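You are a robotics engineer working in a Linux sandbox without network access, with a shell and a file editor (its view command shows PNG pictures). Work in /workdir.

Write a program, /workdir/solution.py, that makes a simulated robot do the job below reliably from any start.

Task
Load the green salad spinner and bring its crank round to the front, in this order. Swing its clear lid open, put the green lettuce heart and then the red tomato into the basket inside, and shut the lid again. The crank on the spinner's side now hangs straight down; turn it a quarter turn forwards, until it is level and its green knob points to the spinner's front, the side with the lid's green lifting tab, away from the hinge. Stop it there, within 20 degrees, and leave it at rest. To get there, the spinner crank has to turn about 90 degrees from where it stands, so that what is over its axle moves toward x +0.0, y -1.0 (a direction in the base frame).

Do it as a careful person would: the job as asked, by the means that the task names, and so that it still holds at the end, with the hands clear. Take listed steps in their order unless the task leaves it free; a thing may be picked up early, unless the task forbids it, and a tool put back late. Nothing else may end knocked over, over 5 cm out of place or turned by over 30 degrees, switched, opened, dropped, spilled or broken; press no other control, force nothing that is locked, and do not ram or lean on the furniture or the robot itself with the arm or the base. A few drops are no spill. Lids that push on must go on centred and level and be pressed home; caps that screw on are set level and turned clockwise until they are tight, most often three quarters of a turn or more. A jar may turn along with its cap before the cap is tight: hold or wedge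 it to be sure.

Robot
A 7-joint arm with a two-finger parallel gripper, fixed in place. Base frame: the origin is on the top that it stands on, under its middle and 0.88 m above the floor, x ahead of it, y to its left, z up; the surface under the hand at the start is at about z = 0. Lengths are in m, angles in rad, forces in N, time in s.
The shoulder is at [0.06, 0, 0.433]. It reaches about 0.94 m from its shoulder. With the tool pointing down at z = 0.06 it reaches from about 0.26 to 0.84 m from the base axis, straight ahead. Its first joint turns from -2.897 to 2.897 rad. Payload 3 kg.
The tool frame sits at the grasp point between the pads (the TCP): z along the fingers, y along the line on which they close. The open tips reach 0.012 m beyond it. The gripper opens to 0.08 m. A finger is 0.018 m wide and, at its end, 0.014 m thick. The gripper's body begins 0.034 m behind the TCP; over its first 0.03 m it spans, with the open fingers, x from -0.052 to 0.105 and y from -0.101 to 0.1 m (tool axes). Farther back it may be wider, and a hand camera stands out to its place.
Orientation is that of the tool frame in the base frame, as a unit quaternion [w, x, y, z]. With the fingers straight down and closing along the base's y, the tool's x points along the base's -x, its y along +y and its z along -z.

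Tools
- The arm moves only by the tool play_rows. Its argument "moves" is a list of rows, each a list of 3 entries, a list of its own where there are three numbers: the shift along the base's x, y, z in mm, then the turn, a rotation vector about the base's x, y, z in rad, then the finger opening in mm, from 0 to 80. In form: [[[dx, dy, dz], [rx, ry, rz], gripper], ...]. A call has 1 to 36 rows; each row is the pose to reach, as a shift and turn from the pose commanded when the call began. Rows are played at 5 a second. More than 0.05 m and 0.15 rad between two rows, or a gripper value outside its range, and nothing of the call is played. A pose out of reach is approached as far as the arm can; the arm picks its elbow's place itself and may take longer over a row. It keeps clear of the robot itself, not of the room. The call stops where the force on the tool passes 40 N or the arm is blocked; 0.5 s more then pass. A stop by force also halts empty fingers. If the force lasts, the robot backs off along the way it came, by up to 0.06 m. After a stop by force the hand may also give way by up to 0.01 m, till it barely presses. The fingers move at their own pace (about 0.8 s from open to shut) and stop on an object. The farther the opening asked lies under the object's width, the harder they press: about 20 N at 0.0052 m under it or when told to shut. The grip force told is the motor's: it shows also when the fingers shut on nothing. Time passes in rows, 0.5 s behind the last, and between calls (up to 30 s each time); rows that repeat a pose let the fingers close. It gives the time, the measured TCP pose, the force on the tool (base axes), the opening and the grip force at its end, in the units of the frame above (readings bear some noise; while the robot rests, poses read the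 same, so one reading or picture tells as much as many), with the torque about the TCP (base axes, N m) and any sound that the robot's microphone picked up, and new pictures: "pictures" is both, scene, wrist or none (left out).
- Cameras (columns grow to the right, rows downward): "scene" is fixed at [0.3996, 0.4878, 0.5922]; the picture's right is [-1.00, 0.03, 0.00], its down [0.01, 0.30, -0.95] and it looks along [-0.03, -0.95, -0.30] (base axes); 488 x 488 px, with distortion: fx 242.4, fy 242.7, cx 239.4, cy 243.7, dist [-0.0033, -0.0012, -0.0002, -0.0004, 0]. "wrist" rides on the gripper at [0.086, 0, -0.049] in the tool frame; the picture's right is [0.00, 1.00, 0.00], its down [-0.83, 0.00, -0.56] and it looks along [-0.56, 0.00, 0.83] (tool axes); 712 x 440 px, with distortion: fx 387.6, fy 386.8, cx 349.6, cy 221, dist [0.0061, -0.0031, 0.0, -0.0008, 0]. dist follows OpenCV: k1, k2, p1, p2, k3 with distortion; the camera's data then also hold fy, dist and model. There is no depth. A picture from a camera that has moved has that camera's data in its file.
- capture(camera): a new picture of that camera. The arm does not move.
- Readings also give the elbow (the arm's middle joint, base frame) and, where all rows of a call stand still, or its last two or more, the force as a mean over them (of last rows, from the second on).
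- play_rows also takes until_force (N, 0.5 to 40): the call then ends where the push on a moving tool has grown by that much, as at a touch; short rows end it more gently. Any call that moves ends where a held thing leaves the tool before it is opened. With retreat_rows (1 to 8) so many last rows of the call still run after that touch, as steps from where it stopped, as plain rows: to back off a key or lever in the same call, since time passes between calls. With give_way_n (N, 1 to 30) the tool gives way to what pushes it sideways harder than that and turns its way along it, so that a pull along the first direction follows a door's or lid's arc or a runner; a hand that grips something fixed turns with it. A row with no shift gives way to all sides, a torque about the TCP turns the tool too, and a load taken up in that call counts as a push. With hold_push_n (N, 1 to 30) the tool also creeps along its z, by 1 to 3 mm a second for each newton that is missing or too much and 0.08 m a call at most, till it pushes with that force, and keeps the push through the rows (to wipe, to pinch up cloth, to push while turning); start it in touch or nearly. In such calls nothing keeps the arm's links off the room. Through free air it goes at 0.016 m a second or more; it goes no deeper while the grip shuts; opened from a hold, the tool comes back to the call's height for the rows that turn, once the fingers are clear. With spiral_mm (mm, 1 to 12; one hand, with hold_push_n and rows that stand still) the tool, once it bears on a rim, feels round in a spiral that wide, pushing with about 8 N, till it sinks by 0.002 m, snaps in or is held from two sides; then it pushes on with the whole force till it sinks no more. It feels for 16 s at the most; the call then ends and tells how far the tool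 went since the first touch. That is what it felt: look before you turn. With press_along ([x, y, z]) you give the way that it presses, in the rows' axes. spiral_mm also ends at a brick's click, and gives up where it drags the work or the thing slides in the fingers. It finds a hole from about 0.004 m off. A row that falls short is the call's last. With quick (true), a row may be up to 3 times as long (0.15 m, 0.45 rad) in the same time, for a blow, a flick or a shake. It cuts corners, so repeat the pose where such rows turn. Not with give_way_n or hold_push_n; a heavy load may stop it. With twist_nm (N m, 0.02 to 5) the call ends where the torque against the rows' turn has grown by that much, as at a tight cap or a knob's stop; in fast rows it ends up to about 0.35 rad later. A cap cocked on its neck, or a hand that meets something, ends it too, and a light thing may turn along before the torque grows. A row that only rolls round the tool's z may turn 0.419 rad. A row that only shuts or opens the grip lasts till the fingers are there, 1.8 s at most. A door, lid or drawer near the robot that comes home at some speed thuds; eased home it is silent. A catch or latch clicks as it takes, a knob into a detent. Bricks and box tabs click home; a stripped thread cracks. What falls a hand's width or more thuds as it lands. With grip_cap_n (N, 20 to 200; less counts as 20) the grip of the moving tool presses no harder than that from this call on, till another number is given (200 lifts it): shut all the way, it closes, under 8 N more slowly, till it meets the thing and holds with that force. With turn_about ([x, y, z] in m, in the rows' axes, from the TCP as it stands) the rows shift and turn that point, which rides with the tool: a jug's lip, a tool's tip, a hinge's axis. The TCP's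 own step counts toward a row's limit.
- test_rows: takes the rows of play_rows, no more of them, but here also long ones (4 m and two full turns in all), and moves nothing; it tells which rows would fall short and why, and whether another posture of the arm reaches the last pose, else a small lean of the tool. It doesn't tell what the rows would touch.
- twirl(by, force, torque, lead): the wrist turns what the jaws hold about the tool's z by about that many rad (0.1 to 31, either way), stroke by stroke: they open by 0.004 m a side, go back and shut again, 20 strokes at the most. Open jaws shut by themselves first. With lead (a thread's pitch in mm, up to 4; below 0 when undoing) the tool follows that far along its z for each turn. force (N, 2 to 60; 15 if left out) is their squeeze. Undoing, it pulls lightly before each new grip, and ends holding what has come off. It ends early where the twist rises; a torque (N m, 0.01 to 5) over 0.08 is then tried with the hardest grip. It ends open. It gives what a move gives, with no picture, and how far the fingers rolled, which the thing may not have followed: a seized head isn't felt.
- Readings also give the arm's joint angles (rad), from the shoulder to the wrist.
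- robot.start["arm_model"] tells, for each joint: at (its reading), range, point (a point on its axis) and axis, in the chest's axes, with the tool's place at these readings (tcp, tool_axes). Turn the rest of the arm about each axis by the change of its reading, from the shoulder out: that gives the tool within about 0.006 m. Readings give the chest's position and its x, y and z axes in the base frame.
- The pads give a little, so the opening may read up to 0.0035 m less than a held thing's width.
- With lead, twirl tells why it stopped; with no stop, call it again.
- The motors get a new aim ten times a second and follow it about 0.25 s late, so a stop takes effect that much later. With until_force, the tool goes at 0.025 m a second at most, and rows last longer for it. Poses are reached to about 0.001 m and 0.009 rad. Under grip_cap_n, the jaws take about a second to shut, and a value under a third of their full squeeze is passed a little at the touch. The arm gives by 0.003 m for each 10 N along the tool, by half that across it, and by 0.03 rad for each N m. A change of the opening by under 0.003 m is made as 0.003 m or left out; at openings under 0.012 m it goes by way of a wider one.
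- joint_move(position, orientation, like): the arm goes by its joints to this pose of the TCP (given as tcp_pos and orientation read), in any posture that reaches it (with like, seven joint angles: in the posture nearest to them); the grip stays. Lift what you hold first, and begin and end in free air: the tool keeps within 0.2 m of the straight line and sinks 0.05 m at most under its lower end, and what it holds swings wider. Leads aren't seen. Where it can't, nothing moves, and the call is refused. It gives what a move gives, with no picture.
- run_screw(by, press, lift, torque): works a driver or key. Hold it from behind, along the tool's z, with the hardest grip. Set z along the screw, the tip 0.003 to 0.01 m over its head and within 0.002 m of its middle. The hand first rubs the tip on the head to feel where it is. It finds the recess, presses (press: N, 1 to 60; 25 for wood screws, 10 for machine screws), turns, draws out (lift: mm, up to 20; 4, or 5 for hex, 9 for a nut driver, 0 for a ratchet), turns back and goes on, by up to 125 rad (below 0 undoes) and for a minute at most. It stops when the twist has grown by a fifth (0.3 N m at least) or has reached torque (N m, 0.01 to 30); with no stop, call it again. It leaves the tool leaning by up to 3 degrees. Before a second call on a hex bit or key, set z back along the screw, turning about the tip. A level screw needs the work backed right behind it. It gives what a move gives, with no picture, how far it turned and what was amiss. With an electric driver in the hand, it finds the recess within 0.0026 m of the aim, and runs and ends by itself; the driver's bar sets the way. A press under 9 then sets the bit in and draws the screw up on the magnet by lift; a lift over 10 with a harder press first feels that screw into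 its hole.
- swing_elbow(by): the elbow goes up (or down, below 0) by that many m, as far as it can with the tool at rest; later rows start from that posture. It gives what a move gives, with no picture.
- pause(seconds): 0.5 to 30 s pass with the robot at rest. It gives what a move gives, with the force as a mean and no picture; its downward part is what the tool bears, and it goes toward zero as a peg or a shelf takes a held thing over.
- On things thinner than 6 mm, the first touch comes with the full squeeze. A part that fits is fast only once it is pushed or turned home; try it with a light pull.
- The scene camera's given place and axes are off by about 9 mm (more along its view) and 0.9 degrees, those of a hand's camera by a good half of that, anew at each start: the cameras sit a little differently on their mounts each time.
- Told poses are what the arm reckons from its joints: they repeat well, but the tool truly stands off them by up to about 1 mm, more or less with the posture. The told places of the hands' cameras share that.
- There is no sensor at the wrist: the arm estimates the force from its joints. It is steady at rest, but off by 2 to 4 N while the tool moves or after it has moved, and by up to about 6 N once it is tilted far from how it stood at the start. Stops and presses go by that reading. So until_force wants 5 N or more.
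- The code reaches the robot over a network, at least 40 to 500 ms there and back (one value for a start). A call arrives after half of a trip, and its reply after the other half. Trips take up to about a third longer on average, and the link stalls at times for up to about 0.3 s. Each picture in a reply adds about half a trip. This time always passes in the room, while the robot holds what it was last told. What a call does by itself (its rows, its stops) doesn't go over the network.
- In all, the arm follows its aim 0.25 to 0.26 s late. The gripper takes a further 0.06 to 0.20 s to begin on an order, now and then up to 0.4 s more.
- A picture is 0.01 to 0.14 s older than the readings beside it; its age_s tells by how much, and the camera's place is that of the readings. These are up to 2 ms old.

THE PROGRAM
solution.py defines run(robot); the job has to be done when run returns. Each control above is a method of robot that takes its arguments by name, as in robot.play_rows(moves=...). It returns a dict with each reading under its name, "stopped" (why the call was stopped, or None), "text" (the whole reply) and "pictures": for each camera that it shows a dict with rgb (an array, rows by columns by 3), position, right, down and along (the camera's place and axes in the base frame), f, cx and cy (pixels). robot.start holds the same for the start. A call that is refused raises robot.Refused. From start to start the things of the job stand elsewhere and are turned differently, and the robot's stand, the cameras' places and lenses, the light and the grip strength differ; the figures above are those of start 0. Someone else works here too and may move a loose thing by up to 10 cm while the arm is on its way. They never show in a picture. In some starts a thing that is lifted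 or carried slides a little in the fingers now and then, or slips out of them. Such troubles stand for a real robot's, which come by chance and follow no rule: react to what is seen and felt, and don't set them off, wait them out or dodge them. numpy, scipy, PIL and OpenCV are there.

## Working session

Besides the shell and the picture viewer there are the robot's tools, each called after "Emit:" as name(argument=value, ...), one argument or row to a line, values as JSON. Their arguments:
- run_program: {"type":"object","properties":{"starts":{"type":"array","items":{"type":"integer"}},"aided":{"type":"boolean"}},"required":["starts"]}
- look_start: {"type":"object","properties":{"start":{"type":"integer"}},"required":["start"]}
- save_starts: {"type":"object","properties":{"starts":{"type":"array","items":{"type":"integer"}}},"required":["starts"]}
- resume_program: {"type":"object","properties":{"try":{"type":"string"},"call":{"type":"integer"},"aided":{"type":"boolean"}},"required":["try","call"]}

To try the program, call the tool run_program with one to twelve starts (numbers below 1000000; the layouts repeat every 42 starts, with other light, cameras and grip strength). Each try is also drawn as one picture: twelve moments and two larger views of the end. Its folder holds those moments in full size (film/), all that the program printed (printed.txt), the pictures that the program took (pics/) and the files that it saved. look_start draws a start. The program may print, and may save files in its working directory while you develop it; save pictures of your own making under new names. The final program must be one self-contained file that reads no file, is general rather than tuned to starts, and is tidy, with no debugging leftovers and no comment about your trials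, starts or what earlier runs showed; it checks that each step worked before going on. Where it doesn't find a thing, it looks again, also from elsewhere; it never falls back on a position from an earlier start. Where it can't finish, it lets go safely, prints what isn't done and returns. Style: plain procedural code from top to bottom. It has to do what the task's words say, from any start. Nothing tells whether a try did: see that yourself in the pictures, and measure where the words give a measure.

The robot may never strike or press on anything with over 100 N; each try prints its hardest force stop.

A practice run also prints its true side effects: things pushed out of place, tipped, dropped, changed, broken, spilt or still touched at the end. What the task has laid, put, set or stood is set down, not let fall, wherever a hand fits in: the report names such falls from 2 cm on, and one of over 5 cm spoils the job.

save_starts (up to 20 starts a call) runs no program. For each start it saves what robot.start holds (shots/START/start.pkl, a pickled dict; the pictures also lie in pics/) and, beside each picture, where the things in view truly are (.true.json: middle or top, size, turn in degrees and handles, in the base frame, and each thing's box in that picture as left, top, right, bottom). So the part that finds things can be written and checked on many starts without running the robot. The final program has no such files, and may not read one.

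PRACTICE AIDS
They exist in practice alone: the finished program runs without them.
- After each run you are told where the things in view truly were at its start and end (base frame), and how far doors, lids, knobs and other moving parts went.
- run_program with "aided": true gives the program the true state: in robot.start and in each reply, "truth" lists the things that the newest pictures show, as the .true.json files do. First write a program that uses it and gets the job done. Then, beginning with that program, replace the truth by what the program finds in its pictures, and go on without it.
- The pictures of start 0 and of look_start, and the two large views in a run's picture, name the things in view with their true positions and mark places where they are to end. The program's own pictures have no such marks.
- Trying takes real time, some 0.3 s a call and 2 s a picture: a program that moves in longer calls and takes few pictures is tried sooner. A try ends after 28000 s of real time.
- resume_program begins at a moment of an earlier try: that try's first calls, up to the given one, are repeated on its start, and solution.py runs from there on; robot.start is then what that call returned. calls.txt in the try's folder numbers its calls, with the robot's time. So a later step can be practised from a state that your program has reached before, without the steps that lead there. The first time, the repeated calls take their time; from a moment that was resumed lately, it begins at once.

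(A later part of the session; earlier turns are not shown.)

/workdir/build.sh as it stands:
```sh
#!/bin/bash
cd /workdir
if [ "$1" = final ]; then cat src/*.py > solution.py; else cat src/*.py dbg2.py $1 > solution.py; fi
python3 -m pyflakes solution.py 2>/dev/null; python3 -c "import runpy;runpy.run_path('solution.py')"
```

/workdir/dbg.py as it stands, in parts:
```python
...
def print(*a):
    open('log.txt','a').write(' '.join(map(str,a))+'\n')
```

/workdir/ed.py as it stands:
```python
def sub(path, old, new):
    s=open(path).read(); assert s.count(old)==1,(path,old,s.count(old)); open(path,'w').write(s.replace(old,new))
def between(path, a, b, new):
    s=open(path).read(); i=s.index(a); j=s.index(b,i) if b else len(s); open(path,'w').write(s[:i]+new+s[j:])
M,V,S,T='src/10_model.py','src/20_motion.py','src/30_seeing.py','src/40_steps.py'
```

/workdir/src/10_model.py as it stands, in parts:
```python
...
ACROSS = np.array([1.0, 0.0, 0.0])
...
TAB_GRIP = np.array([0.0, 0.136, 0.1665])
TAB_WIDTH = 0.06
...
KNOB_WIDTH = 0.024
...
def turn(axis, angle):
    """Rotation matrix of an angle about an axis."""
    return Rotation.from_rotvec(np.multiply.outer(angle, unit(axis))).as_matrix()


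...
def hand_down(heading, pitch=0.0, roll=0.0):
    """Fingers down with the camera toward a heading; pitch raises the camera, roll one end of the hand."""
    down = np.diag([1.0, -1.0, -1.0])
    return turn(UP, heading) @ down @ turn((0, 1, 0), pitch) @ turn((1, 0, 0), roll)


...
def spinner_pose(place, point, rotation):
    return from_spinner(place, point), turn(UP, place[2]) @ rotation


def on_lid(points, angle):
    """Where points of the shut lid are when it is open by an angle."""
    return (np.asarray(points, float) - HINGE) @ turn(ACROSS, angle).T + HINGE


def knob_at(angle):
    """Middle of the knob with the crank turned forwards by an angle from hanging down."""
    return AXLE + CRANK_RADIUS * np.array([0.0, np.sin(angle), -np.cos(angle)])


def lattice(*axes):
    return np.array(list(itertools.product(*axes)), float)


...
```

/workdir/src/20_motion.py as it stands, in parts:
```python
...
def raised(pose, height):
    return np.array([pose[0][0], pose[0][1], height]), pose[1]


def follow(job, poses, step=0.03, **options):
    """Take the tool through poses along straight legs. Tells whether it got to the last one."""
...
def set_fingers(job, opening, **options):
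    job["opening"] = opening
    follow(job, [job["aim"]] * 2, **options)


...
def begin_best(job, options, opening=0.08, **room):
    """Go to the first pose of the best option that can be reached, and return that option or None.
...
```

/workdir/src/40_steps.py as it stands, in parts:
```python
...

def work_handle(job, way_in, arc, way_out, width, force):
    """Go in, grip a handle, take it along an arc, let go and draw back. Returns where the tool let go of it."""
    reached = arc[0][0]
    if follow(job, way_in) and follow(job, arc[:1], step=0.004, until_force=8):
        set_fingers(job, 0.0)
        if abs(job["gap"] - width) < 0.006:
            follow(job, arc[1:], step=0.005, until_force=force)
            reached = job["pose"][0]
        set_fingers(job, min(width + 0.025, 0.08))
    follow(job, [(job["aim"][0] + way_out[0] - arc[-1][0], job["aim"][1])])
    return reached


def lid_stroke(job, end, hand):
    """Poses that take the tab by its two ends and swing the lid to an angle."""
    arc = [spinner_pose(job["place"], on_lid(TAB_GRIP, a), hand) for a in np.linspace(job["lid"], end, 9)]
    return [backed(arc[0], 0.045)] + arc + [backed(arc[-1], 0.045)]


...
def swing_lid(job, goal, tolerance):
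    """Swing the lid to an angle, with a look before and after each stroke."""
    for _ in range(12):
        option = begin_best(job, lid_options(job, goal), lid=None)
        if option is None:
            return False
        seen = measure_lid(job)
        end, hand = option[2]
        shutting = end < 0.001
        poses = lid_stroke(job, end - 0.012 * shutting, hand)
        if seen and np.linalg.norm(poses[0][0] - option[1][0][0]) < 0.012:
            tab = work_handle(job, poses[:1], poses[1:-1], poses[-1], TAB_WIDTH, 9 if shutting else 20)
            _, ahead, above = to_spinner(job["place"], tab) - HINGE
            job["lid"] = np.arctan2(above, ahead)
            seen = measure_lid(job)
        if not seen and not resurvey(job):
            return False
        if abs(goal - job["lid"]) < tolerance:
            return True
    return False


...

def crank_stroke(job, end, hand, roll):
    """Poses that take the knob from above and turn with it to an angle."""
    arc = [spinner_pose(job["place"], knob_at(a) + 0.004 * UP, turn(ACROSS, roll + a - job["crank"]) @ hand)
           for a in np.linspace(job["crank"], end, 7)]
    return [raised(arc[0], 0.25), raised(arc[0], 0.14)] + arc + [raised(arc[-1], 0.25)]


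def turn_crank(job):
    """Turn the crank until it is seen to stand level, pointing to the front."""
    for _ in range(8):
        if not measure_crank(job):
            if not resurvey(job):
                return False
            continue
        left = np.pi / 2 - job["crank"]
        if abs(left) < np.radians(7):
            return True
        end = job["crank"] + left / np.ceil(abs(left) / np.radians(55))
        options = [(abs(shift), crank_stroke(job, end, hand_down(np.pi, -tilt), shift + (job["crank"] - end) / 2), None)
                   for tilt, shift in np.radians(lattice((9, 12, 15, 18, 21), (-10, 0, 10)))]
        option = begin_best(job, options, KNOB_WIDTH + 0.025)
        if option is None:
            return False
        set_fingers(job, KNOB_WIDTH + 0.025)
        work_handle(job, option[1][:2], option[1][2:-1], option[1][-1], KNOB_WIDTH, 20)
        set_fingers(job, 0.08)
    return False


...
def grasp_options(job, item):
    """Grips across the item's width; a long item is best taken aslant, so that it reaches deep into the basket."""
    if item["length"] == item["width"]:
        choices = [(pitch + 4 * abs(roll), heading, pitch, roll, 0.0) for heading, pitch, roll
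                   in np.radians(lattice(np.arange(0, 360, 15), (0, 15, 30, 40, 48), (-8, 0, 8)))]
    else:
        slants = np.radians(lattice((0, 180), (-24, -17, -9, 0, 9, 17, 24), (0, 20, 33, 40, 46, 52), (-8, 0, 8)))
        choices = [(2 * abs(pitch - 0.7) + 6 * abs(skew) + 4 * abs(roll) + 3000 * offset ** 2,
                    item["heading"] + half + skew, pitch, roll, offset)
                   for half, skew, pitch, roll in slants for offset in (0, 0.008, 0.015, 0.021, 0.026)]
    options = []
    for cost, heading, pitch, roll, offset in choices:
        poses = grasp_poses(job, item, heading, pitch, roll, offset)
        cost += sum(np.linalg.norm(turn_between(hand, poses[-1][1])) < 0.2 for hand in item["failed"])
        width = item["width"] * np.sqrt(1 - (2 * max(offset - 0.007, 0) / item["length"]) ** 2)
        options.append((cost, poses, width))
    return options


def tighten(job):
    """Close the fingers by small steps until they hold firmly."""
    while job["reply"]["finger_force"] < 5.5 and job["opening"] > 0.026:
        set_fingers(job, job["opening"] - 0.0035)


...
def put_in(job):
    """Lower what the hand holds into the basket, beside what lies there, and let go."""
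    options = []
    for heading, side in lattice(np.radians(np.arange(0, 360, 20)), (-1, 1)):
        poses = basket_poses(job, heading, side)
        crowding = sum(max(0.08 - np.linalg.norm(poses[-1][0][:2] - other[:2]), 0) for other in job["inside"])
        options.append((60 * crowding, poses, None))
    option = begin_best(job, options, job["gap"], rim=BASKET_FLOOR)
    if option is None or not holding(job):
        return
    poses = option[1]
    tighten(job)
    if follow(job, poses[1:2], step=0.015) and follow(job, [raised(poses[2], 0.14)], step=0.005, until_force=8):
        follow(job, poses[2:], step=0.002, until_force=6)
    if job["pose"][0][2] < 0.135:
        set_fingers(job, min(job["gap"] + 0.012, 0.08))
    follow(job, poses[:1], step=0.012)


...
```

```bash
cd /workdir; cp -r src src_ctx5; python3 - <<'E'
from ed import *
between(T,'def work_handle','def lid_stroke','''def work_handle(job, way_in, arc, way_out, width, home=()):
    """Go in, grip a handle, take it along an arc, ease it home, let go and draw back. Returns where it was left."""
    reached = arc[0][0]
    if follow(job, way_in) and follow(job, arc[:1], step=0.004, until_force=8):
        set_fingers(job, 0.0)
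        if abs(job["gap"] - width) < 0.006:
            if follow(job, arc[1:], step=0.005, until_force=20):
                follow(job, home, step=0.001, until_force=9)
            reached = job["pose"][0]
        set_fingers(job, min(width + 0.025, 0.08))
    follow(job, [(job["aim"][0] + way_out[0] - arc[-1][0], job["aim"][1])])
    return reached


''')
sub(T,'''        shutting = end < 0.001
        poses = lid_stroke(job, end - 0.012 * shutting, hand)
''','''        poses = lid_stroke(job, max(end, min(job["lid"], 0.025)), hand)
        home = [spinner_pose(job["place"], on_lid(TAB_GRIP, -0.012), hand)] if end < 0.001 else []
''')
sub(T,'poses[-1], TAB_WIDTH, 9 if shutting else 20)','poses[-1], TAB_WIDTH, home)')
between(T,'def crank_stroke','def turn_crank','''def crank_options(job, end):
    """Strokes that take the knob from above and turn with it to an angle, the hand leaning over the gearbox."""
    angles = np.linspace(job["crank"], end, 7)
    options = []
    for tilt, roll, skew in np.radians(lattice((13, 17, 21, 25, 29), (-10, 0, 10, 20), (0, -10, -20, -27))):
        hands = turn(ACROSS, roll + angles - angles.mean()) @ hand_down(np.pi + skew, -tilt)
        for inward in (0, 0.005):
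            arc = [spinner_pose(job["place"], knob_at(a) + (inward, 0, 0.004), hand) for a, hand in zip(angles, hands)]
            poses = [raised(arc[0], 0.25), raised(arc[0], 0.14)] + arc + [raised(arc[-1], 0.25)]
            options.append((abs(roll) + abs(skew) + 20 * inward, poses, None))
    return options


''')
between(T,'        options = [(abs(shift), crank_stroke','        if option is None:\n            return False\n        set_fingers(job, KNOB','''        option = begin_best(job, crank_options(job, end), KNOB_WIDTH + 0.025)
''')
sub(T,'option[1][-1], KNOB_WIDTH, 20)','option[1][-1], KNOB_WIDTH)')
sub(T,'(pitch + 4 * abs(roll), heading','(pitch + 10 * abs(roll), heading')
sub(T,'6 * abs(skew) + 4 * abs(roll)','6 * abs(skew) + 12 * abs(roll)')
sub(T,'''    poses = option[1]
    tighten(job)
''','''    poses = option[1]
''')
E
grep -n "def follow" -A16 src/20_motion.py
```

```text
23:def follow(job, poses, step=0.03, **options):
24-    """Take the tool through poses along straight legs. Tells whether it got to the last one."""
25-    fine = subdivide([job["aim"]] + list(poses), step, 0.1)
26-    for first in range(0, len(fine), 36):
27-        part = fine[first:first + 36]
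28-        rows = [[(1000 * (p - job["aim"][0])).tolist(), turn_between(job["aim"][1], r).tolist(),
29-                 1000 * job["opening"]] for p, r in part]
30-        reply = job["robot"].play_rows(moves=rows, **options)
31-        note(job, reply)
32-        if reply["stopped"] or np.linalg.norm(job["pose"][0] - part[-1][0]) > 0.008:
33-            job["aim"] = job["pose"]
34-            return False
35-        job["aim"] = part[-1]
36-    return True
37-
38-
39-def set_fingers(job, opening, **options):
```

```bash
cd /workdir; ./build.sh && echo ok
```

```text
ok
```

Emit:
run_program(
  starts=[7,8,11,12,13,22,36,20],
  aided=true,
)

```text
start 7: the program ran to its end; ended at 407 s after 174 calls; force stops 0; side effects: none; picture: runs/024_start7/film.png
truly, at the start (base frame, m): spinner lid middle [0.23, -0.477, 0.168], turned to -0.0 degrees (shut 0.0, open 100.0); lettuce heart middle [0.133, -0.18, 0.024], turned -175.0 degrees; tomato middle [0.441, -0.016, 0.024], turned 129.0 degrees; spinner crank middle [0.03, -0.48, 0.042], turned to 90.0 degrees (shut 0.0, open 360.0); baking powder can middle [0.289, -0.529, 0.725], turned 177.0 degrees; waffle mix box middle [0.43, -0.52, 0.78], turned 179.0 degrees; cocoa can middle [0.18, -0.535, 0.74], turned -179.0 degrees; corn starch box middle [0.583, -0.522, 0.75], turned 177.0 degrees
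truly, at the end (base frame, m): spinner lid middle [0.227, -0.478, 0.168], turned to -0.0 degrees (shut 0.0, open 100.0); lettuce heart middle [0.179, -0.496, 0.065], turned -60.0 degrees; tomato middle [0.248, -0.434, 0.073], turned 174.0 degrees; spinner crank middle [0.027, -0.447, 0.073], turned to 177.0 degrees (shut 0.0, open 360.0); spinner basket middle [0.227, -0.48, 0.085], turned to 885.2 degrees (shut 0.0, open 360.0); salad spinner middle [0.201, -0.49, 0.085], turned 180.0 degrees; hand coffee mill middle [-0.17, -0.52, 0.095], turned 180.0 degrees; coffee mill drawer middle [-0.17, -0.491, 0.035], slid to 0.0 (shut 0.0, open 0.085); side plate middle [-0.05, -0.23, 0.011], turned 180.0 degrees; orange half middle [0.215, -0.238, 0.024], turned 180.0 degrees; bean cup middle [-0.21, -0.25, 0.03], turned 180.0 degrees; chopping board middle [0.25, -0.218, 0.004], turned 180.0 degrees; orange half middle [0.295, -0.198, 0.024], turned 180.0 degrees
truly, parts that move: spinner lid turns from 0 (shut) to 100 (open) degrees: -0 at the start, -0 to 96.3 on the way, -0 at the end; spinner crank turns from 0 (shut) to 360 (open) degrees: 90 at the start, 89.6 to 177.1 on the way, 177 at the end; citrus press lever turns from -75 (shut) to 6 (open) degrees: -74.9 at the start, -74.9 to -74.9 on the way, -74.9 at the end; spinner basket turns from 0 (shut) to 360 (open) degrees: 450 at the start, 447.9 to 885.3 on the way, 885.2 at the end; baking bench third drawer slides from 0 (shut) to 360 (open) mm: 0 at the start, 0 to 0 on the way, 0 at the end; waffle iron dial turns from 0 (shut) to 60 (open) degrees: 0 at the start, 0 to 0 on the way, 0 at the end; waffle iron lid turns from 0 (shut) to 98 (open) degrees: -0 at the start, -0 to -0 on the way, -0 at the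 end; baking bench second drawer slides from 0 (shut) to 360 (open) mm: 0 at the start, 0 to 0 on the way, 0 at the end
Done: lettuce heart and tomato in, lid shut, crank 87 degrees from hanging.
calls [174, 35] cpu 71

start 8: the program ran to its end; ended at 379 s after 166 calls; force stops 0; side effects: none; picture: runs/024_start8/film.png
truly, at the start (base frame, m): spinner lid middle [0.28, -0.477, 0.168], turned to -0.0 degrees (shut 0.0, open 100.0); lettuce heart middle [0.183, -0.18, 0.024], turned -175.0 degrees; tomato middle [0.373, 0.016, 0.024], turned -54.0 degrees; spinner crank middle [0.08, -0.48, 0.042], turned to 90.0 degrees (shut 0.0, open 360.0); cocoa can middle [0.23, -0.535, 0.74], turned -179.0 degrees; baking powder can middle [0.339, -0.529, 0.725], turned 177.0 degrees; pumpkin can middle [0.109, -0.534, 0.735], turned -176.0 degrees; pumpkin can middle [-0.007, -0.535, 0.735], turned -175.0 degrees; waffle mix box middle [0.48, -0.52, 0.78], turned 179.0 degrees; vanilla bottle middle [-0.113, -0.516, 0.735], turned 175.0 degrees; citrus press lever middle [0.56, -0.508, 0.367], turned to -74.9 degrees (shut -75.0, open 6.0)
truly, at the end (base frame, m): spinner lid middle [0.275, -0.479, 0.168], turned to -0.0 degrees (shut 0.0, open 100.0); lettuce heart middle [0.225, -0.504, 0.065], turned -44.0 degrees; spinner basket inside top [0.275, -0.482, 0.049], turned 15.0 degrees; tomato middle [0.311, -0.436, 0.073], turned -43.0 degrees; spinner crank middle [0.075, -0.449, 0.073], turned to 176.9 degrees (shut 0.0, open 360.0); spinner basket middle [0.275, -0.482, 0.085], turned to 884.6 degrees (shut 0.0, open 360.0); salad spinner middle [0.249, -0.492, 0.085], turned -180.0 degrees; hand coffee mill middle [-0.12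, -0.52, 0.095], turned 180.0 degrees; coffee mill drawer middle [-0.12, -0.491, 0.035], slid to 0.0 (shut 0.0, open 0.085); side plate middle [0.0, -0.23, 0.011], turned 180.0 degrees; orange half middle [0.265, -0.238, 0.024], turned 180.0 degrees; bean cup middle [-0.16, -0.25, 0.03], turned 180.0 degrees; chopping board middle [0.3, -0.218, 0.004], turned 180.0 degrees; orange half middle [0.345, -0.198, 0.024], turned 180.0 degrees
truly, parts that move: spinner lid turns from 0 (shut) to 100 (open) degrees: -0 at the start, -0 to 96.8 on the way, -0 at the end; spinner crank turns from 0 (shut) to 360 (open) degrees: 90 at the start, 89.9 to 176.9 on the way, 176.9 at the end; citrus press lever turns from -75 (shut) to 6 (open) degrees: -74.9 at the start, -74.9 to -74.9 on the way, -74.9 at the end; spinner basket turns from 0 (shut) to 360 (open) degrees: 450 at the start, 449.5 to 884.6 on the way, 884.6 at the end; baking bench third drawer slides from 0 (shut) to 360 (open) mm: 0 at the start, 0 to 0 on the way, 0 at the end; coffee mill drawer slides from 0 (shut) to 85 (open) mm: 0 at the start, 0 to 0 on the way, 0 at the end; baking bench second drawer slides from 0 (shut) to 360 (open) mm: 0 at the start, 0 to 0 on the way, 0 at the end; coffee mill crank turns from 0 (shut) to 360 (open) degrees: 0.7 at the start, 0.7 to 0.7 on the way, 0.7 at the end
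Done: lettuce heart and tomato in, lid shut, crank 89 degrees from hanging.
calls [166, 34] cpu 60

start 11: the program ran to its end; ended at 395 s after 168 calls; force stops 0; side effects: none; picture: runs/024_start11/film.png
truly, at the start (base frame, m): spinner lid middle [0.33, -0.477, 0.168], turned to -0.0 degrees (shut 0.0, open 100.0); lettuce heart middle [0.233, -0.18, 0.024], turned -175.0 degrees; spinner basket inside top [0.33, -0.48, 0.049], turned 90.0 degrees; tomato middle [0.565, -0.04, 0.024], turned 32.0 degrees; spinner crank middle [0.131, -0.48, 0.042], turned to 90.0 degrees (shut 0.0, open 360.0); vanilla bottle middle [-0.063, -0.516, 0.735], turned 175.0 degrees; sprinkles jar middle [-0.147, -0.516, 0.73], turned -180.0 degrees; pumpkin can middle [0.043, -0.535, 0.735], turned -175.0 degrees; nutmeg jar middle [-0.232, -0.517, 0.73], turned -177.0 degrees; pumpkin can middle [0.16, -0.533, 0.735], turned -176.0 degrees; cocoa can middle [0.28, -0.535, 0.74], turned -179.0 degrees; pumpkin middle [-0.014, -0.545, 1.033], turned -177.0 degrees
truly, at the end (base frame, m): spinner lid middle [0.332, -0.477, 0.168], turned to -0.0 degrees (shut 0.0, open 100.0); lettuce heart middle [0.282, -0.504, 0.065], turned -54.0 degrees; spinner basket inside top [0.332, -0.48, 0.049], turned 16.0 degrees; tomato middle [0.349, -0.435, 0.073], turned 139.0 degrees; spinner crank middle [0.133, -0.443, 0.073], turned to 176.6 degrees (shut 0.0, open 360.0); spinner basket middle [0.332, -0.48, 0.085], turned to 883.1 degrees (shut 0.0, open 360.0); salad spinner middle [0.305, -0.489, 0.085], turned 179.0 degrees; side plate middle [0.05, -0.23, 0.011], turned 180.0 degrees; hand coffee mill middle [-0.07, -0.52, 0.095], turned -180.0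 degrees; coffee mill drawer middle [-0.07, -0.491, 0.035], slid to 0.0 (shut 0.0, open 0.085); orange half middle [0.315, -0.238, 0.024], turned -180.0 degrees; coffee mill crank middle [-0.169, -0.562, 0.104], turned to 0.7 degrees (shut 0.0, open 360.0); chopping board middle [0.35, -0.218, 0.004], turned -180.0 degrees; orange half middle [0.395, -0.198, 0.024], turned -180.0 degrees; orange half middle [0.475, -0.238, 0.024], turned -180.0 degrees
truly, parts that move: spinner lid turns from 0 (shut) to 100 (open) degrees: -0 at the start, -0 to 96.5 on the way, -0 at the end; spinner crank turns from 0 (shut) to 360 (open) degrees: 90 at the start, 89.9 to 176.6 on the way, 176.6 at the end; citrus press lever turns from -75 (shut) to 6 (open) degrees: -74.9 at the start, -74.9 to -74.9 on the way, -74.9 at the end; spinner basket turns from 0 (shut) to 360 (open) degrees: 450 at the start, 449.3 to 883.2 on the way, 883.1 at the end; coffee mill drawer slides from 0 (shut) to 85 (open) mm: 0 at the start, 0 to 0 on the way, 0 at the end; baking bench third drawer slides from 0 (shut) to 360 (open) mm: 0 at the start, 0 to 0 on the way, 0 at the end; baking bench second drawer slides from 0 (shut) to 360 (open) mm: 0 at the start, 0 to 0 on the way, 0 at the end; waffle iron dial turns from 0 (shut) to 60 (open) degrees: 0 at the start, 0 to 0 on the way, 0 at the end
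Done: lettuce heart and tomato in, lid shut, crank 89 degrees from hanging.
calls [168, 34] cpu 63

start 12: the program ran to its end; ended at 383 s after 165 calls; force stops 0; side effects: none; picture: runs/024_start12/film.png
truly, at the start (base frame, m): spinner lid middle [0.33, -0.477, 0.168], turned to -0.0 degrees (shut 0.0, open 100.0); lettuce heart middle [0.233, -0.18, 0.024], turned -175.0 degrees; spinner basket inside top [0.33, -0.48, 0.049], turned 90.0 degrees; tomato middle [0.272, -0.029, 0.024], turned -82.0 degrees; spinner crank middle [0.13, -0.48, 0.042], turned to 90.0 degrees (shut 0.0, open 360.0); vanilla bottle middle [-0.063, -0.516, 0.735], turned 175.0 degrees; sprinkles jar middle [-0.147, -0.516, 0.73], turned -180.0 degrees; pumpkin can middle [0.043, -0.535, 0.735], turned -175.0 degrees; nutmeg jar middle [-0.232, -0.517, 0.73], turned -177.0 degrees; pumpkin can middle [0.159, -0.534, 0.735], turned -176.0 degrees; cloves jar middle [-0.317, -0.518, 0.73], turned 175.0 degrees; cocoa can middle [0.28, -0.535, 0.74], turned -179.0 degrees; pumpkin middle [-0.014, -0.545, 1.033], turned -177.0 degrees
truly, at the end (base frame, m): spinner lid middle [0.329, -0.477, 0.168], turned to -0.0 degrees (shut 0.0, open 100.0); lettuce heart middle [0.273, -0.499, 0.065], turned -74.0 degrees; spinner basket inside top [0.329, -0.479, 0.049], turned 9.0 degrees; tomato middle [0.38, -0.452, 0.073], turned -103.0 degrees; spinner crank middle [0.13, -0.446, 0.073], turned to 178.1 degrees (shut 0.0, open 360.0); spinner basket middle [0.329, -0.479, 0.085], turned to 890.4 degrees (shut 0.0, open 360.0); salad spinner middle [0.303, -0.489, 0.085], turned 180.0 degrees; hand coffee mill middle [-0.07, -0.52, 0.095], turned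 180.0 degrees; coffee mill drawer middle [-0.07, -0.491, 0.035], slid to 0.0 (shut 0.0, open 0.085); side plate middle [0.05, -0.23, 0.011], turned 180.0 degrees; orange half middle [0.315, -0.238, 0.024], turned 180.0 degrees; coffee mill crank middle [-0.169, -0.562, 0.104], turned to 0.7 degrees (shut 0.0, open 360.0); chopping board middle [0.35, -0.218, 0.004], turned 180.0 degrees; orange half middle [0.395, -0.198, 0.024], turned 180.0 degrees; orange half middle [0.475, -0.238, 0.024], turned 180.0 degrees
truly, parts that move: spinner lid turns from 0 (shut) to 100 (open) degrees: -0 at the start, -0 to 97.3 on the way, -0 at the end; spinner crank turns from 0 (shut) to 360 (open) degrees: 90 at the start, 89.7 to 178.1 on the way, 178.1 at the end; citrus press lever turns from -75 (shut) to 6 (open) degrees: -74.9 at the start, -74.9 to -74.9 on the way, -74.9 at the end; spinner basket turns from 0 (shut) to 360 (open) degrees: 450 at the start, 448.7 to 890.4 on the way, 890.4 at the end; baking bench third drawer slides from 0 (shut) to 360 (open) mm: 0 at the start, 0 to 0 on the way, 0 at the end; baking bench second drawer slides from 0 (shut) to 360 (open) mm: 0 at the start, 0 to 0 on the way, 0 at the end; coffee mill drawer slides from 0 (shut) to 85 (open) mm: 0 at the start, 0 to 0 on the way, 0 at the end; coffee mill crank turns from 0 (shut) to 360 (open) degrees: 0.7 at the start, 0.7 to 0.7 on the way, 0.7 at the end
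Done: lettuce heart and tomato in, lid shut, crank 89 degrees from hanging.
calls [165, 34] cpu 63

start 13: the program ran to its end; ended at 388 s after 172 calls; force stops 0; side effects: none; picture: runs/024_start13/film.png
truly, at the start (base frame, m): spinner lid middle [0.28, -0.477, 0.168], turned to -0.0 degrees (shut 0.0, open 100.0); lettuce heart middle [0.183, -0.18, 0.024], turned -175.0 degrees; tomato middle [0.519, 0.035, 0.024], turned -31.0 degrees; spinner crank middle [0.08, -0.48, 0.042], turned to 90.0 degrees (shut 0.0, open 360.0); baking powder can middle [0.339, -0.529, 0.725], turned 177.0 degrees; waffle mix box middle [0.48, -0.52, 0.78], turned 179.0 degrees; citrus press lever middle [0.56, -0.508, 0.367], turned to -74.9 degrees (shut -75.0, open 6.0); corn starch box middle [0.633, -0.522, 0.75], turned 177.0 degrees; cocoa can middle [0.23, -0.535, 0.74], turned -179.0 degrees
truly, at the end (base frame, m): spinner lid middle [0.282, -0.48, 0.168], turned to -0.0 degrees (shut 0.0, open 100.0); lettuce heart middle [0.231, -0.504, 0.065], turned -66.0 degrees; tomato middle [0.305, -0.442, 0.073], turned 129.0 degrees; spinner crank middle [0.083, -0.448, 0.074], turned to 178.4 degrees (shut 0.0, open 360.0); spinner basket middle [0.282, -0.483, 0.085], turned to 892.2 degrees (shut 0.0, open 360.0); salad spinner middle [0.256, -0.493, 0.085], turned 179.0 degrees; hand coffee mill middle [-0.12, -0.52, 0.095], turned 180.0 degrees; coffee mill drawer middle [-0.12, -0.491, 0.035], slid to 0.0 (shut 0.0, open 0.085); orange half middle [0.265, -0.238, 0.024], turned 180.0 degrees; chopping board middle [0.3, -0.218, 0.004], turned 180.0 degrees; bean cup middle [-0.16, -0.25, 0.03], turned 180.0 degrees; coffee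 mill crank middle [-0.219, -0.562, 0.104], turned to 0.7 degrees (shut 0.0, open 360.0); orange half middle [0.345, -0.198, 0.024], turned 180.0 degrees; orange half middle [0.425, -0.238, 0.024], turned 180.0 degrees
truly, parts that move: spinner lid turns from 0 (shut) to 100 (open) degrees: -0 at the start, -0 to 97.2 on the way, -0 at the end; spinner crank turns from 0 (shut) to 360 (open) degrees: 90 at the start, 89.8 to 178.5 on the way, 178.4 at the end; citrus press lever turns from -75 (shut) to 6 (open) degrees: -74.9 at the start, -74.9 to -74.9 on the way, -74.9 at the end; spinner basket turns from 0 (shut) to 360 (open) degrees: 450 at the start, 448.8 to 892.4 on the way, 892.2 at the end; coffee mill drawer slides from 0 (shut) to 85 (open) mm: 0 at the start, 0 to 0 on the way, 0 at the end; baking bench third drawer slides from 0 (shut) to 360 (open) mm: 0 at the start, 0 to 0 on the way, 0 at the end; baking bench second drawer slides from 0 (shut) to 360 (open) mm: 0 at the start, 0 to 0 on the way, 0 at the end; coffee mill crank turns from 0 (shut) to 360 (open) degrees: 0.7 at the start, 0.7 to 0.7 on the way, 0.7 at the end
Done: lettuce heart and tomato in, lid shut, crank 90 degrees from hanging.
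calls [172, 34] cpu 64

start 22: the program ran to its end; ended at 380 s after 177 calls; force stops 0; side effects: none; picture: runs/024_start22/film.png
truly, at the start (base frame, m): spinner lid middle [0.477, -0.12, 0.168], turned to -0.0 degrees (shut 0.0, open 100.0); lettuce heart middle [0.18, -0.217, 0.024], turned -85.0 degrees; tomato middle [0.006, -0.217, 0.024], turned -177.0 degrees; spinner crank middle [0.48, -0.319, 0.042], turned to 90.0 degrees (shut 0.0, open 360.0); pumpkin can middle [0.533, -0.29, 0.735], turned -86.0 degrees; pumpkin can middle [0.535, -0.407, 0.735], turned -85.0 degrees; cocoa can middle [0.535, -0.17, 0.74], turned -89.0 degrees; vanilla bottle middle [0.516, -0.513, 0.735], turned -95.0 degrees; baking powder can middle [0.529, -0.061, 0.725], turned -93.0 degrees; sprinkles jar middle [0.516, -0.597, 0.73], turned -90.0 degrees
truly, at the end (base frame, m): spinner lid middle [0.474, -0.121, 0.168], turned to -0.0 degrees (shut 0.0, open 100.0); lettuce heart middle [0.427, -0.139, 0.065], turned -101.0 degrees; spinner basket inside top [0.477, -0.121, 0.049], turned 93.0 degrees; tomato middle [0.513, -0.152, 0.073], turned -165.0 degrees; spinner crank middle [0.448, -0.321, 0.074], turned to 179.7 degrees (shut 0.0, open 360.0); spinner basket middle [0.477, -0.121, 0.085], turned to 898.5 degrees (shut 0.0, open 360.0); salad spinner middle [0.487, -0.147, 0.085], turned -89.0 degrees; side plate middle [0.23, -0.4, 0.011], turned -90.0 degrees; hand coffee mill middle [0.52, -0.52, 0.095], turned -90.0 degrees; coffee mill drawer middle [0.491, -0.52, 0.035], slid to 0.0 (shut 0.0, open 0.085); orange half middle [0.238, -0.135, 0.024], turned -90.0 degrees; bean cup middle [0.25, -0.56, 0.03], turned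 -90.0 degrees; chopping board middle [0.218, -0.1, 0.004], turned -90.0 degrees; coffee mill crank middle [0.562, -0.619, 0.104], turned to 0.7 degrees (shut 0.0, open 360.0); orange half middle [0.198, -0.055, 0.024], turned -90.0 degrees; orange half middle [0.238, 0.025, 0.024], turned -90.0 degrees
truly, parts that move: spinner lid turns from 0 (shut) to 100 (open) degrees: -0 at the start, -0 to 96.8 on the way, -0 at the end; spinner crank turns from 0 (shut) to 360 (open) degrees: 90 at the start, 90 to 179.7 on the way, 179.7 at the end; spinner basket turns from 0 (shut) to 360 (open) degrees: 450 at the start, 450 to 898.7 on the way, 898.5 at the end; citrus press lever turns from -75 (shut) to 6 (open) degrees: -74.9 at the start, -74.9 to -74.9 on the way, -74.9 at the end; coffee mill drawer slides from 0 (shut) to 85 (open) mm: 0 at the start, 0 to 0 on the way, 0 at the end; coffee mill crank turns from 0 (shut) to 360 (open) degrees: 0.7 at the start, 0.7 to 0.7 on the way, 0.7 at the end
Done: lettuce heart and tomato in, lid shut, crank 90 degrees from hanging.
calls [177, 35] cpu 75

start 36: the program ran to its end; ended at 392 s after 180 calls; force stops 0; side effects: none; picture: runs/024_start36/film.png
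truly, at the start (base frame, m): spinner lid middle [0.477, -0.12, 0.168], turned to -0.0 degrees (shut 0.0, open 100.0); lettuce heart middle [0.18, -0.217, 0.024], turned -85.0 degrees; tomato middle [0.087, -0.209, 0.024], turned -159.0 degrees; spinner crank middle [0.48, -0.319, 0.042], turned to 90.0 degrees (shut 0.0, open 360.0); cocoa can middle [0.535, -0.17, 0.74], turned -89.0 degrees; baking powder can middle [0.529, -0.061, 0.725], turned -93.0 degrees; pumpkin can middle [0.533, -0.29, 0.735], turned -86.0 degrees; pumpkin can middle [0.535, -0.407, 0.735], turned -85.0 degrees; waffle mix box middle [0.52, 0.08, 0.78], turned -91.0 degrees; citrus press lever middle [0.508, 0.16, 0.367], turned to -74.9 degrees (shut -75.0, open 6.0)
truly, at the end (base frame, m): spinner lid middle [0.476, -0.116, 0.168], turned to -0.0 degrees (shut 0.0, open 100.0); lettuce heart middle [0.43, -0.132, 0.065], turned -97.0 degrees; tomato middle [0.512, -0.148, 0.073], turned -126.0 degrees; spinner crank middle [0.448, -0.316, 0.074], turned to 179.4 degrees (shut 0.0, open 360.0); spinner basket middle [0.479, -0.116, 0.085], turned to 896.9 degrees (shut 0.0, open 360.0); salad spinner middle [0.489, -0.142, 0.085], turned -89.0 degrees; side plate middle [0.23, -0.4, 0.011], turned -90.0 degrees; hand coffee mill middle [0.52, -0.52, 0.095], turned -90.0 degrees; coffee mill drawer middle [0.491, -0.52, 0.035], slid to 0.0 (shut 0.0, open 0.085); orange half middle [0.238, -0.135, 0.024], turned -90.0 degrees; chopping board middle [0.218, -0.1, 0.004], turned -90.0 degrees; orange half middle [0.198, -0.055, 0.024], turned -90.0 degrees; orange half middle [0.238, 0.025, 0.024], turned -90.0 degrees
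truly, parts that move: spinner lid turns from 0 (shut) to 100 (open) degrees: -0 at the start, -0 to 96.8 on the way, -0 at the end; spinner crank turns from 0 (shut) to 360 (open) degrees: 90 at the start, 89.8 to 179.5 on the way, 179.4 at the end; citrus press lever turns from -75 (shut) to 6 (open) degrees: -74.9 at the start, -74.9 to -74.9 on the way, -74.9 at the end; spinner basket turns from 0 (shut) to 360 (open) degrees: 450 at the start, 449.2 to 897.5 on the way, 896.9 at the end; coffee mill drawer slides from 0 (shut) to 85 (open) mm: 0 at the start, 0 to 0 on the way, 0 at the end
Done: lettuce heart and tomato in, lid shut, crank 90 degrees from hanging.
calls [180, 34] cpu 75

start 20: the program ran to its end; ended at 430 s after 172 calls; force stops 0; side effects: none; picture: runs/024_start20/film.png
truly, at the start (base frame, m): spinner lid middle [0.23, -0.477, 0.168], turned to -0.0 degrees (shut 0.0, open 100.0); lettuce heart middle [0.133, -0.18, 0.024], turned -175.0 degrees; spinner basket inside top [0.23, -0.48, 0.049], turned 90.0 degrees; tomato middle [0.245, -0.01, 0.024], turned -97.0 degrees; spinner crank middle [0.03, -0.48, 0.042], turned to 90.0 degrees (shut 0.0, open 360.0); cocoa can middle [0.18, -0.535, 0.74], turned -179.0 degrees; pumpkin can middle [0.059, -0.533, 0.735], turned -176.0 degrees; baking powder can middle [0.289, -0.529, 0.725], turned 177.0 degrees; pumpkin can middle [-0.057, -0.535, 0.735], turned -175.0 degrees; waffle mix box middle [0.43, -0.52, 0.78], turned 179.0 degrees
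truly, at the end (base frame, m): spinner lid middle [0.226, -0.477, 0.168], turned to -0.0 degrees (shut 0.0, open 100.0); lettuce heart middle [0.18, -0.489, 0.065], turned -71.0 degrees; spinner basket inside top [0.226, -0.479, 0.049], turned 4.0 degrees; tomato middle [0.281, -0.464, 0.073], turned -95.0 degrees; spinner crank middle [0.027, -0.447, 0.074], turned to 179.2 degrees (shut 0.0, open 360.0); spinner basket middle [0.226, -0.479, 0.085], turned to 896.0 degrees (shut 0.0, open 360.0); salad spinner middle [0.2, -0.489, 0.085], turned -180.0 degrees; hand coffee mill middle [-0.17, -0.52, 0.095], turned 180.0 degrees; coffee mill drawer middle [-0.17, -0.491, 0.035], slid to 0.0 (shut 0.0, open 0.085); side plate middle [-0.05, -0.23, 0.011], turned 180.0 degrees; orange half middle [0.215, -0.238, 0.024], turned 180.0 degrees; bean cup middle [-0.21, -0.25, 0.03], turned 180.0 degrees; chopping board middle [0.25, -0.218, 0.004], turned 180.0 degrees; orange half middle [0.295, -0.198, 0.024], turned 180.0 degrees
truly, parts that move: spinner lid turns from 0 (shut) to 100 (open) degrees: -0 at the start, -0 to 96.9 on the way, -0 at the end; spinner crank turns from 0 (shut) to 360 (open) degrees: 90 at the start, 89.6 to 179.3 on the way, 179.2 at the end; citrus press lever turns from -75 (shut) to 6 (open) degrees: -74.9 at the start, -74.9 to -74.9 on the way, -74.9 at the end; spinner basket turns from 0 (shut) to 360 (open) degrees: 450 at the start, 447.8 to 896.3 on the way, 896 at the end; baking bench third drawer slides from 0 (shut) to 360 (open) mm: 0 at the start, 0 to 0 on the way, 0 at the end; baking bench second drawer slides from 0 (shut) to 360 (open) mm: 0 at the start, 0 to 0 on the way, 0 at the end; waffle iron lid turns from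 0 (shut) to 98 (open) degrees: -0 at the start, -0 to -0 on the way, -0 at the end; waffle iron dial turns from 0 (shut) to 60 (open) degrees: 0 at the start, 0 to 0 on the way, 0 at the end
Done: lettuce heart and tomato in, lid shut, crank 90 degrees from hanging.
calls [172, 35] cpu 69
```

```bash
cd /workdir
for s in 7 8 11 12 13 22 36 20; do echo "== $s"; f=runs/024_start$s/log.txt; grep -E "STOP|REFUSED|NO ROUTE|none of|False|None" $f | grep -v "put_in None\|look_for (.*est None" | sed -E 's/ q \[[^]]*\]//; s/\{.*//' | cut -c1-190; grep -B4 ">> pick" $f | grep -oE "gap [0-9.]+ [0-9.]+" | tr '\n' ';'; echo; done
```

```text
== 7
>> look_for None tomato est None hd 0 true [0.441, -0.016, 0.024] yaw 129.0 tilt 6 cpu 0.0
#133 play_ t 302.0 p [0.23, -0.3437, 0.1672] F [2.7, 2.2, 0.5] gap 0.0598 27.4 rows 10 STOP stopped in row 10: the force on the tool changed by as much as was asked; the co 
gap 0.0798 0.0;gap 0.0451 15.0;gap 0.0451 15.5;gap 0.0451 15.4;gap 0.0801 0.0;gap 0.0542 14.2;gap 0.0542 13.7;gap 0.0542 13.6;
== 8
#125 play_ t 281.8 p [0.2762, -0.3446, 0.1677] F [2.1, 1.4, 3.3] gap 0.0598 20.2 rows 10 STOP stopped in row 10: the force on the tool changed by as much as was asked; the co 
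gap 0.08 0.0;gap 0.0447 9.3;gap 0.0447 9.8;gap 0.0447 8.9;gap 0.0796 0.0;gap 0.0549 9.0;gap 0.0549 8.6;gap 0.0549 8.4;
== 11
>> plan_route NO ROUTE cpu 1.5
#127 play_ t 286.2 p [0.333, -0.3461, 0.1673] F [1.4, 3.1, 2.8] gap 0.0598 36.0 rows 10 STOP stopped in row 10: the force on the tool changed by as much as was asked; the co 
gap 0.0798 0.1;gap 0.0442 15.0;gap 0.0442 15.6;gap 0.0442 15.6;gap 0.08 0.1;gap 0.0536 12.2;gap 0.0536 11.8;gap 0.0536 12.3;
== 12
gap 0.0799 0.1;gap 0.0448 11.0;gap 0.0448 10.7;gap 0.0448 10.6;gap 0.0799 0.1;gap 0.0556 12.1;gap 0.0556 11.7;gap 0.0556 11.2;
== 13
gap 0.0796 0.1;gap 0.0437 13.8;gap 0.0435 12.4;gap 0.0435 12.4;gap 0.08 0.1;gap 0.054 16.9;gap 0.054 17.2;gap 0.054 16.9;
== 22
>> look_for None lettuce heart est None hd 0 true [0.18, -0.217, 0.024] yaw -85.0 tilt 8 cpu 0.0
#69 play_ t 142.5 p [0.4738, -0.1585, 0.1027] F [3.3, -1.2, 2.3] gap 0.0445 13.0 rows 23 STOP stopped in row 21: the force on the tool changed by as much as was asked; the co 
#96 play_ t 193.0 p [0.4852, -0.0912, 0.1034] F [3.5, -1.0, 1.3] gap 0.0552 14.8 rows 23 STOP stopped in row 22: the force on the tool changed by as much as was asked; the co 
#136 play_ t 290.2 p [0.3415, -0.1251, 0.1672] F [1.5, -2.1, 1.2] gap 0.0598 34.1 rows 10 STOP stopped in row 9: the force on the tool changed by as much as was asked; the com 
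gap 0.0799 0.1;gap 0.0445 12.1;gap 0.0445 12.7;gap 0.0445 12.7;gap 0.0799 0.0;gap 0.0566 19.4;gap 0.0564 18.6;gap 0.056 17.9;
== 36
#69 play_ t 143.4 p [0.4749, -0.1537, 0.1063] F [0.3, 0.3, 0.3] gap 0.0443 11.4 rows 23 STOP stopped in row 20: the force on the tool changed by as much as was asked; the co 
#95 play_ t 195.0 p [0.4877, -0.0853, 0.1039] F [3.2, -3.9, -0.9] gap 0.0542 10.8 rows 23 STOP stopped in row 21: the force on the tool changed by as much as was asked; the co 
#137 play_ t 297.7 p [0.3448, -0.1181, 0.1672] F [0.3, 0.4, 0.4] gap 0.06 32.4 rows 10 STOP stopped in row 9: the force on the tool changed by as much as was asked; the com 
gap 0.0799 0.0;gap 0.0443 12.1;gap 0.0443 11.6;gap 0.0443 11.7;gap 0.08 0.1;gap 0.0539 14.2;gap 0.0538 13.8;gap 0.0538 13.7;
== 20
>> look_for None tomato est None hd 0 true [0.245, -0.01, 0.024] yaw -97.0 tilt 6 cpu 0.0
#131 play_ t 319.7 p [0.2274, -0.3419, 0.1669] F [-1.0, 0.9, -0.2] gap 0.0598 36.1 rows 10 STOP stopped in row 10: the force on the tool changed by as much as was asked; the co 
gap 0.0798 0.1;gap 0.045 16.3;gap 0.045 16.1;gap 0.045 16.6;gap 0.0801 0.0;gap 0.0551 16.4;gap 0.0551 16.8;gap 0.0551 16.6;
```

View /workdir/runs/024_start7/film.png

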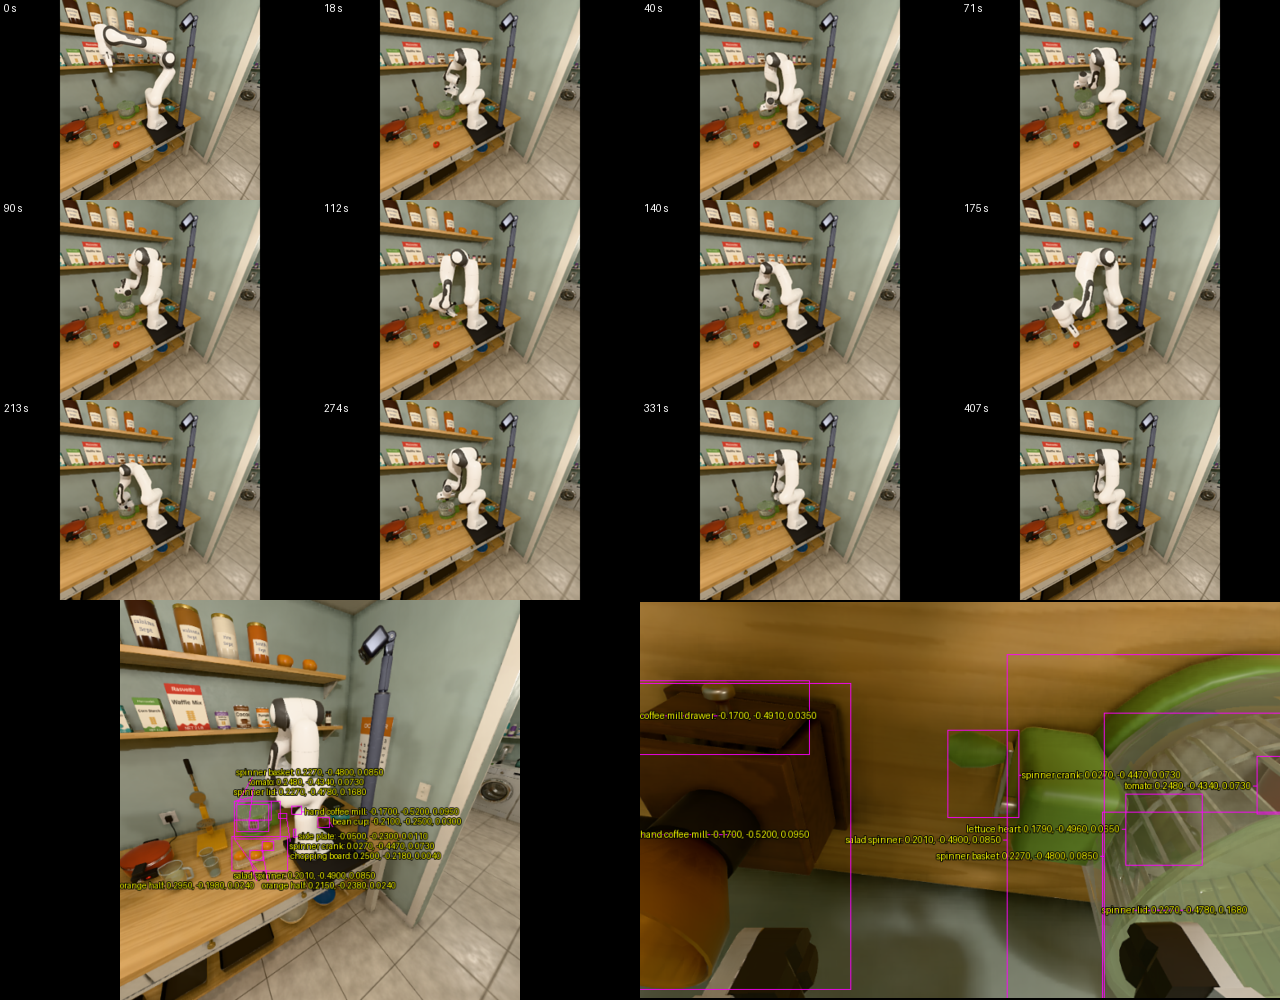

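```bash
cd /workdir; cat > t21.py <<'E'
import re,glob
for f in sorted(glob.glob('runs/0[2-9]*/log.txt')):
    L=open(f).read().split('\n');tab=[];out=[]
    for i,l in enumerate(L):
        m=re.search(r'gap ([\d.]+) ([\d.]+) rows 2 ',l)
        if m and abs(float(m[1])-0.06)<0.001 and float(m[2])>5: tab.append(float(m[2]))
        if l.startswith('>> pick True'):
            g=[re.search(r'p \[.*?, .*?, (.*?)\].*gap ([\d.]+) ([\d.]+)',x) for x in L[i-6:i]];g=[x for x in g if x and float(x[3])>2]
            out.append(l[13:16]+' z%.1f '%(1000*float(g[0][1]))+' '.join('%.1f/%.1f'%(1000*float(x[2]),float(x[3])) for x in g))
    print(f[5:-8],'tab',tab[:2],out)
E
python3 t21.py; grep -il "brok\|crush" runs/*/*.txt | head -20
```

```text
020_start1 tab [21.4, 21.2] ['let z24.8 44.5/10.9 44.5/10.9 44.5/10.9', 'tom z28.5 54.1/10.9 54.1/11.2 54.4/8.8']
020_start10 tab [39.5, 40.5] ['let z25.3 42.7/10.7 42.7/10.1 42.7/9.7', 'tom z28.1 53.6/12.7 53.6/12.5 53.6/13.7']
020_start17 tab [31.5, 31.4] []
020_start19 tab [] []
020_start27 tab [22.6, 23.4] ['let z25.4 44.9/10.5 44.9/10.7 44.9/10.7', 'tom z28.1 56.4/13.7 56.6/13.7 56.6/13.3']
020_start39 tab [36.9, 37.1] ['let z25.7 45.2/13.4 45.2/13.5 44.9/13.5', 'tom z28.2 54.1/10.4 54.1/10.3 54.1/10.4']
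020_start9 tab [41.9, 42.5] ['let z25.3 44.2/12.6 44.2/12.3 44.2/12.3', 'tom z27.7 53.8/9.5 53.8/10.4 53.8/10.2']
022_start17 tab [31.4, 31.0] ['let z29.3 41.0/13.1 41.0/12.8 41.0/13.4', 'tom z28.1 55.4/18.8 55.4/18.8 55.4/18.4']
022_start19 tab [27.7, 27.8] ['let z25.2 44.8/10.3 44.8/10.4 44.8/10.5', 'tom z27.7 54.3/9.0 54.3/9.2 54.3/9.1']
022_start2 tab [36.9, 36.9] ['let z25.3 43.7/10.7 43.7/10.9 43.7/11.3', 'tom z28.2 53.4/12.3 53.4/12.2 53.4/12.0']
022_start3 tab [28.9, 28.8] ['let z25.0 43.5/10.0 43.5/9.8 43.5/9.1', 'tom z28.1 53.8/12.3 53.8/11.9 53.8/11.9']
022_start39 tab [37.1, 36.8] ['let z29.7 43.9/7.9 43.6/6.2 43.6/6.5', 'tom z27.9 54.1/12.3 54.1/12.5 54.1/11.8']
022_start4 tab [42.9, 42.5] ['let z25.3 43.5/13.3 43.5/12.7 43.5/12.9', 'tom z27.9 53.7/12.1 53.7/11.9 53.7/11.8']
022_start5 tab [25.2, 24.7] ['let z25.0 44.8/9.0 44.8/8.7 44.8/9.1', 'tom z28.1 55.6/11.8 55.6/11.8 55.6/11.7']
022_start6 tab [41.3, 40.5] ['let z25.3 44.0/14.3 44.0/14.2 44.0/14.3', 'tom z28.6 54.2/15.0 54.2/14.6 54.2/14.5']
023_start39 tab [] []
024_start11 tab [35.6, 36.1] ['let z25.5 44.2/15.0 44.2/15.6 44.2/15.6', 'tom z28.3 53.6/12.2 53.6/11.8 53.6/12.3']
024_start12 tab [21.2, 20.9] ['let z25.0 44.8/11.0 44.8/10.7 44.8/10.6', 'tom z27.6 55.6/12.1 55.6/11.7 55.6/11.2']
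024_start13 tab [40.9, 41.7] ['let z24.9 43.7/13.8 43.5/12.4 43.5/12.4', 'tom z27.7 54.0/16.9 54.0/17.2 54.0/16.9']
024_start20 tab [36.3, 35.9] ['let z25.0 45.0/16.3 45.0/16.1 45.0/16.6', 'tom z28.4 55.1/16.4 55.1/16.8 55.1/16.6']
024_start22 tab [34.4, 33.9] ['let z25.0 44.5/12.1 44.5/12.7 44.5/12.7', 'tom z28.2 56.6/19.4 56.4/18.6 56.0/17.9']
024_start36 tab [33.0, 33.0] ['let z25.2 44.3/12.1 44.3/11.6 44.3/11.7', 'tom z27.9 53.9/14.2 53.8/13.8 53.8/13.7']
024_start7 tab [26.9, 27.2] ['let z25.4 45.1/15.0 45.1/15.5 45.1/15.4', 'tom z28.0 54.2/14.2 54.2/13.7 54.2/13.6']
024_start8 tab [20.0, 20.1] ['let z25.6 44.7/9.3 44.7/9.8 44.7/8.9', 'tom z28.4 54.9/9.0 54.9/8.6 54.9/8.4']
```

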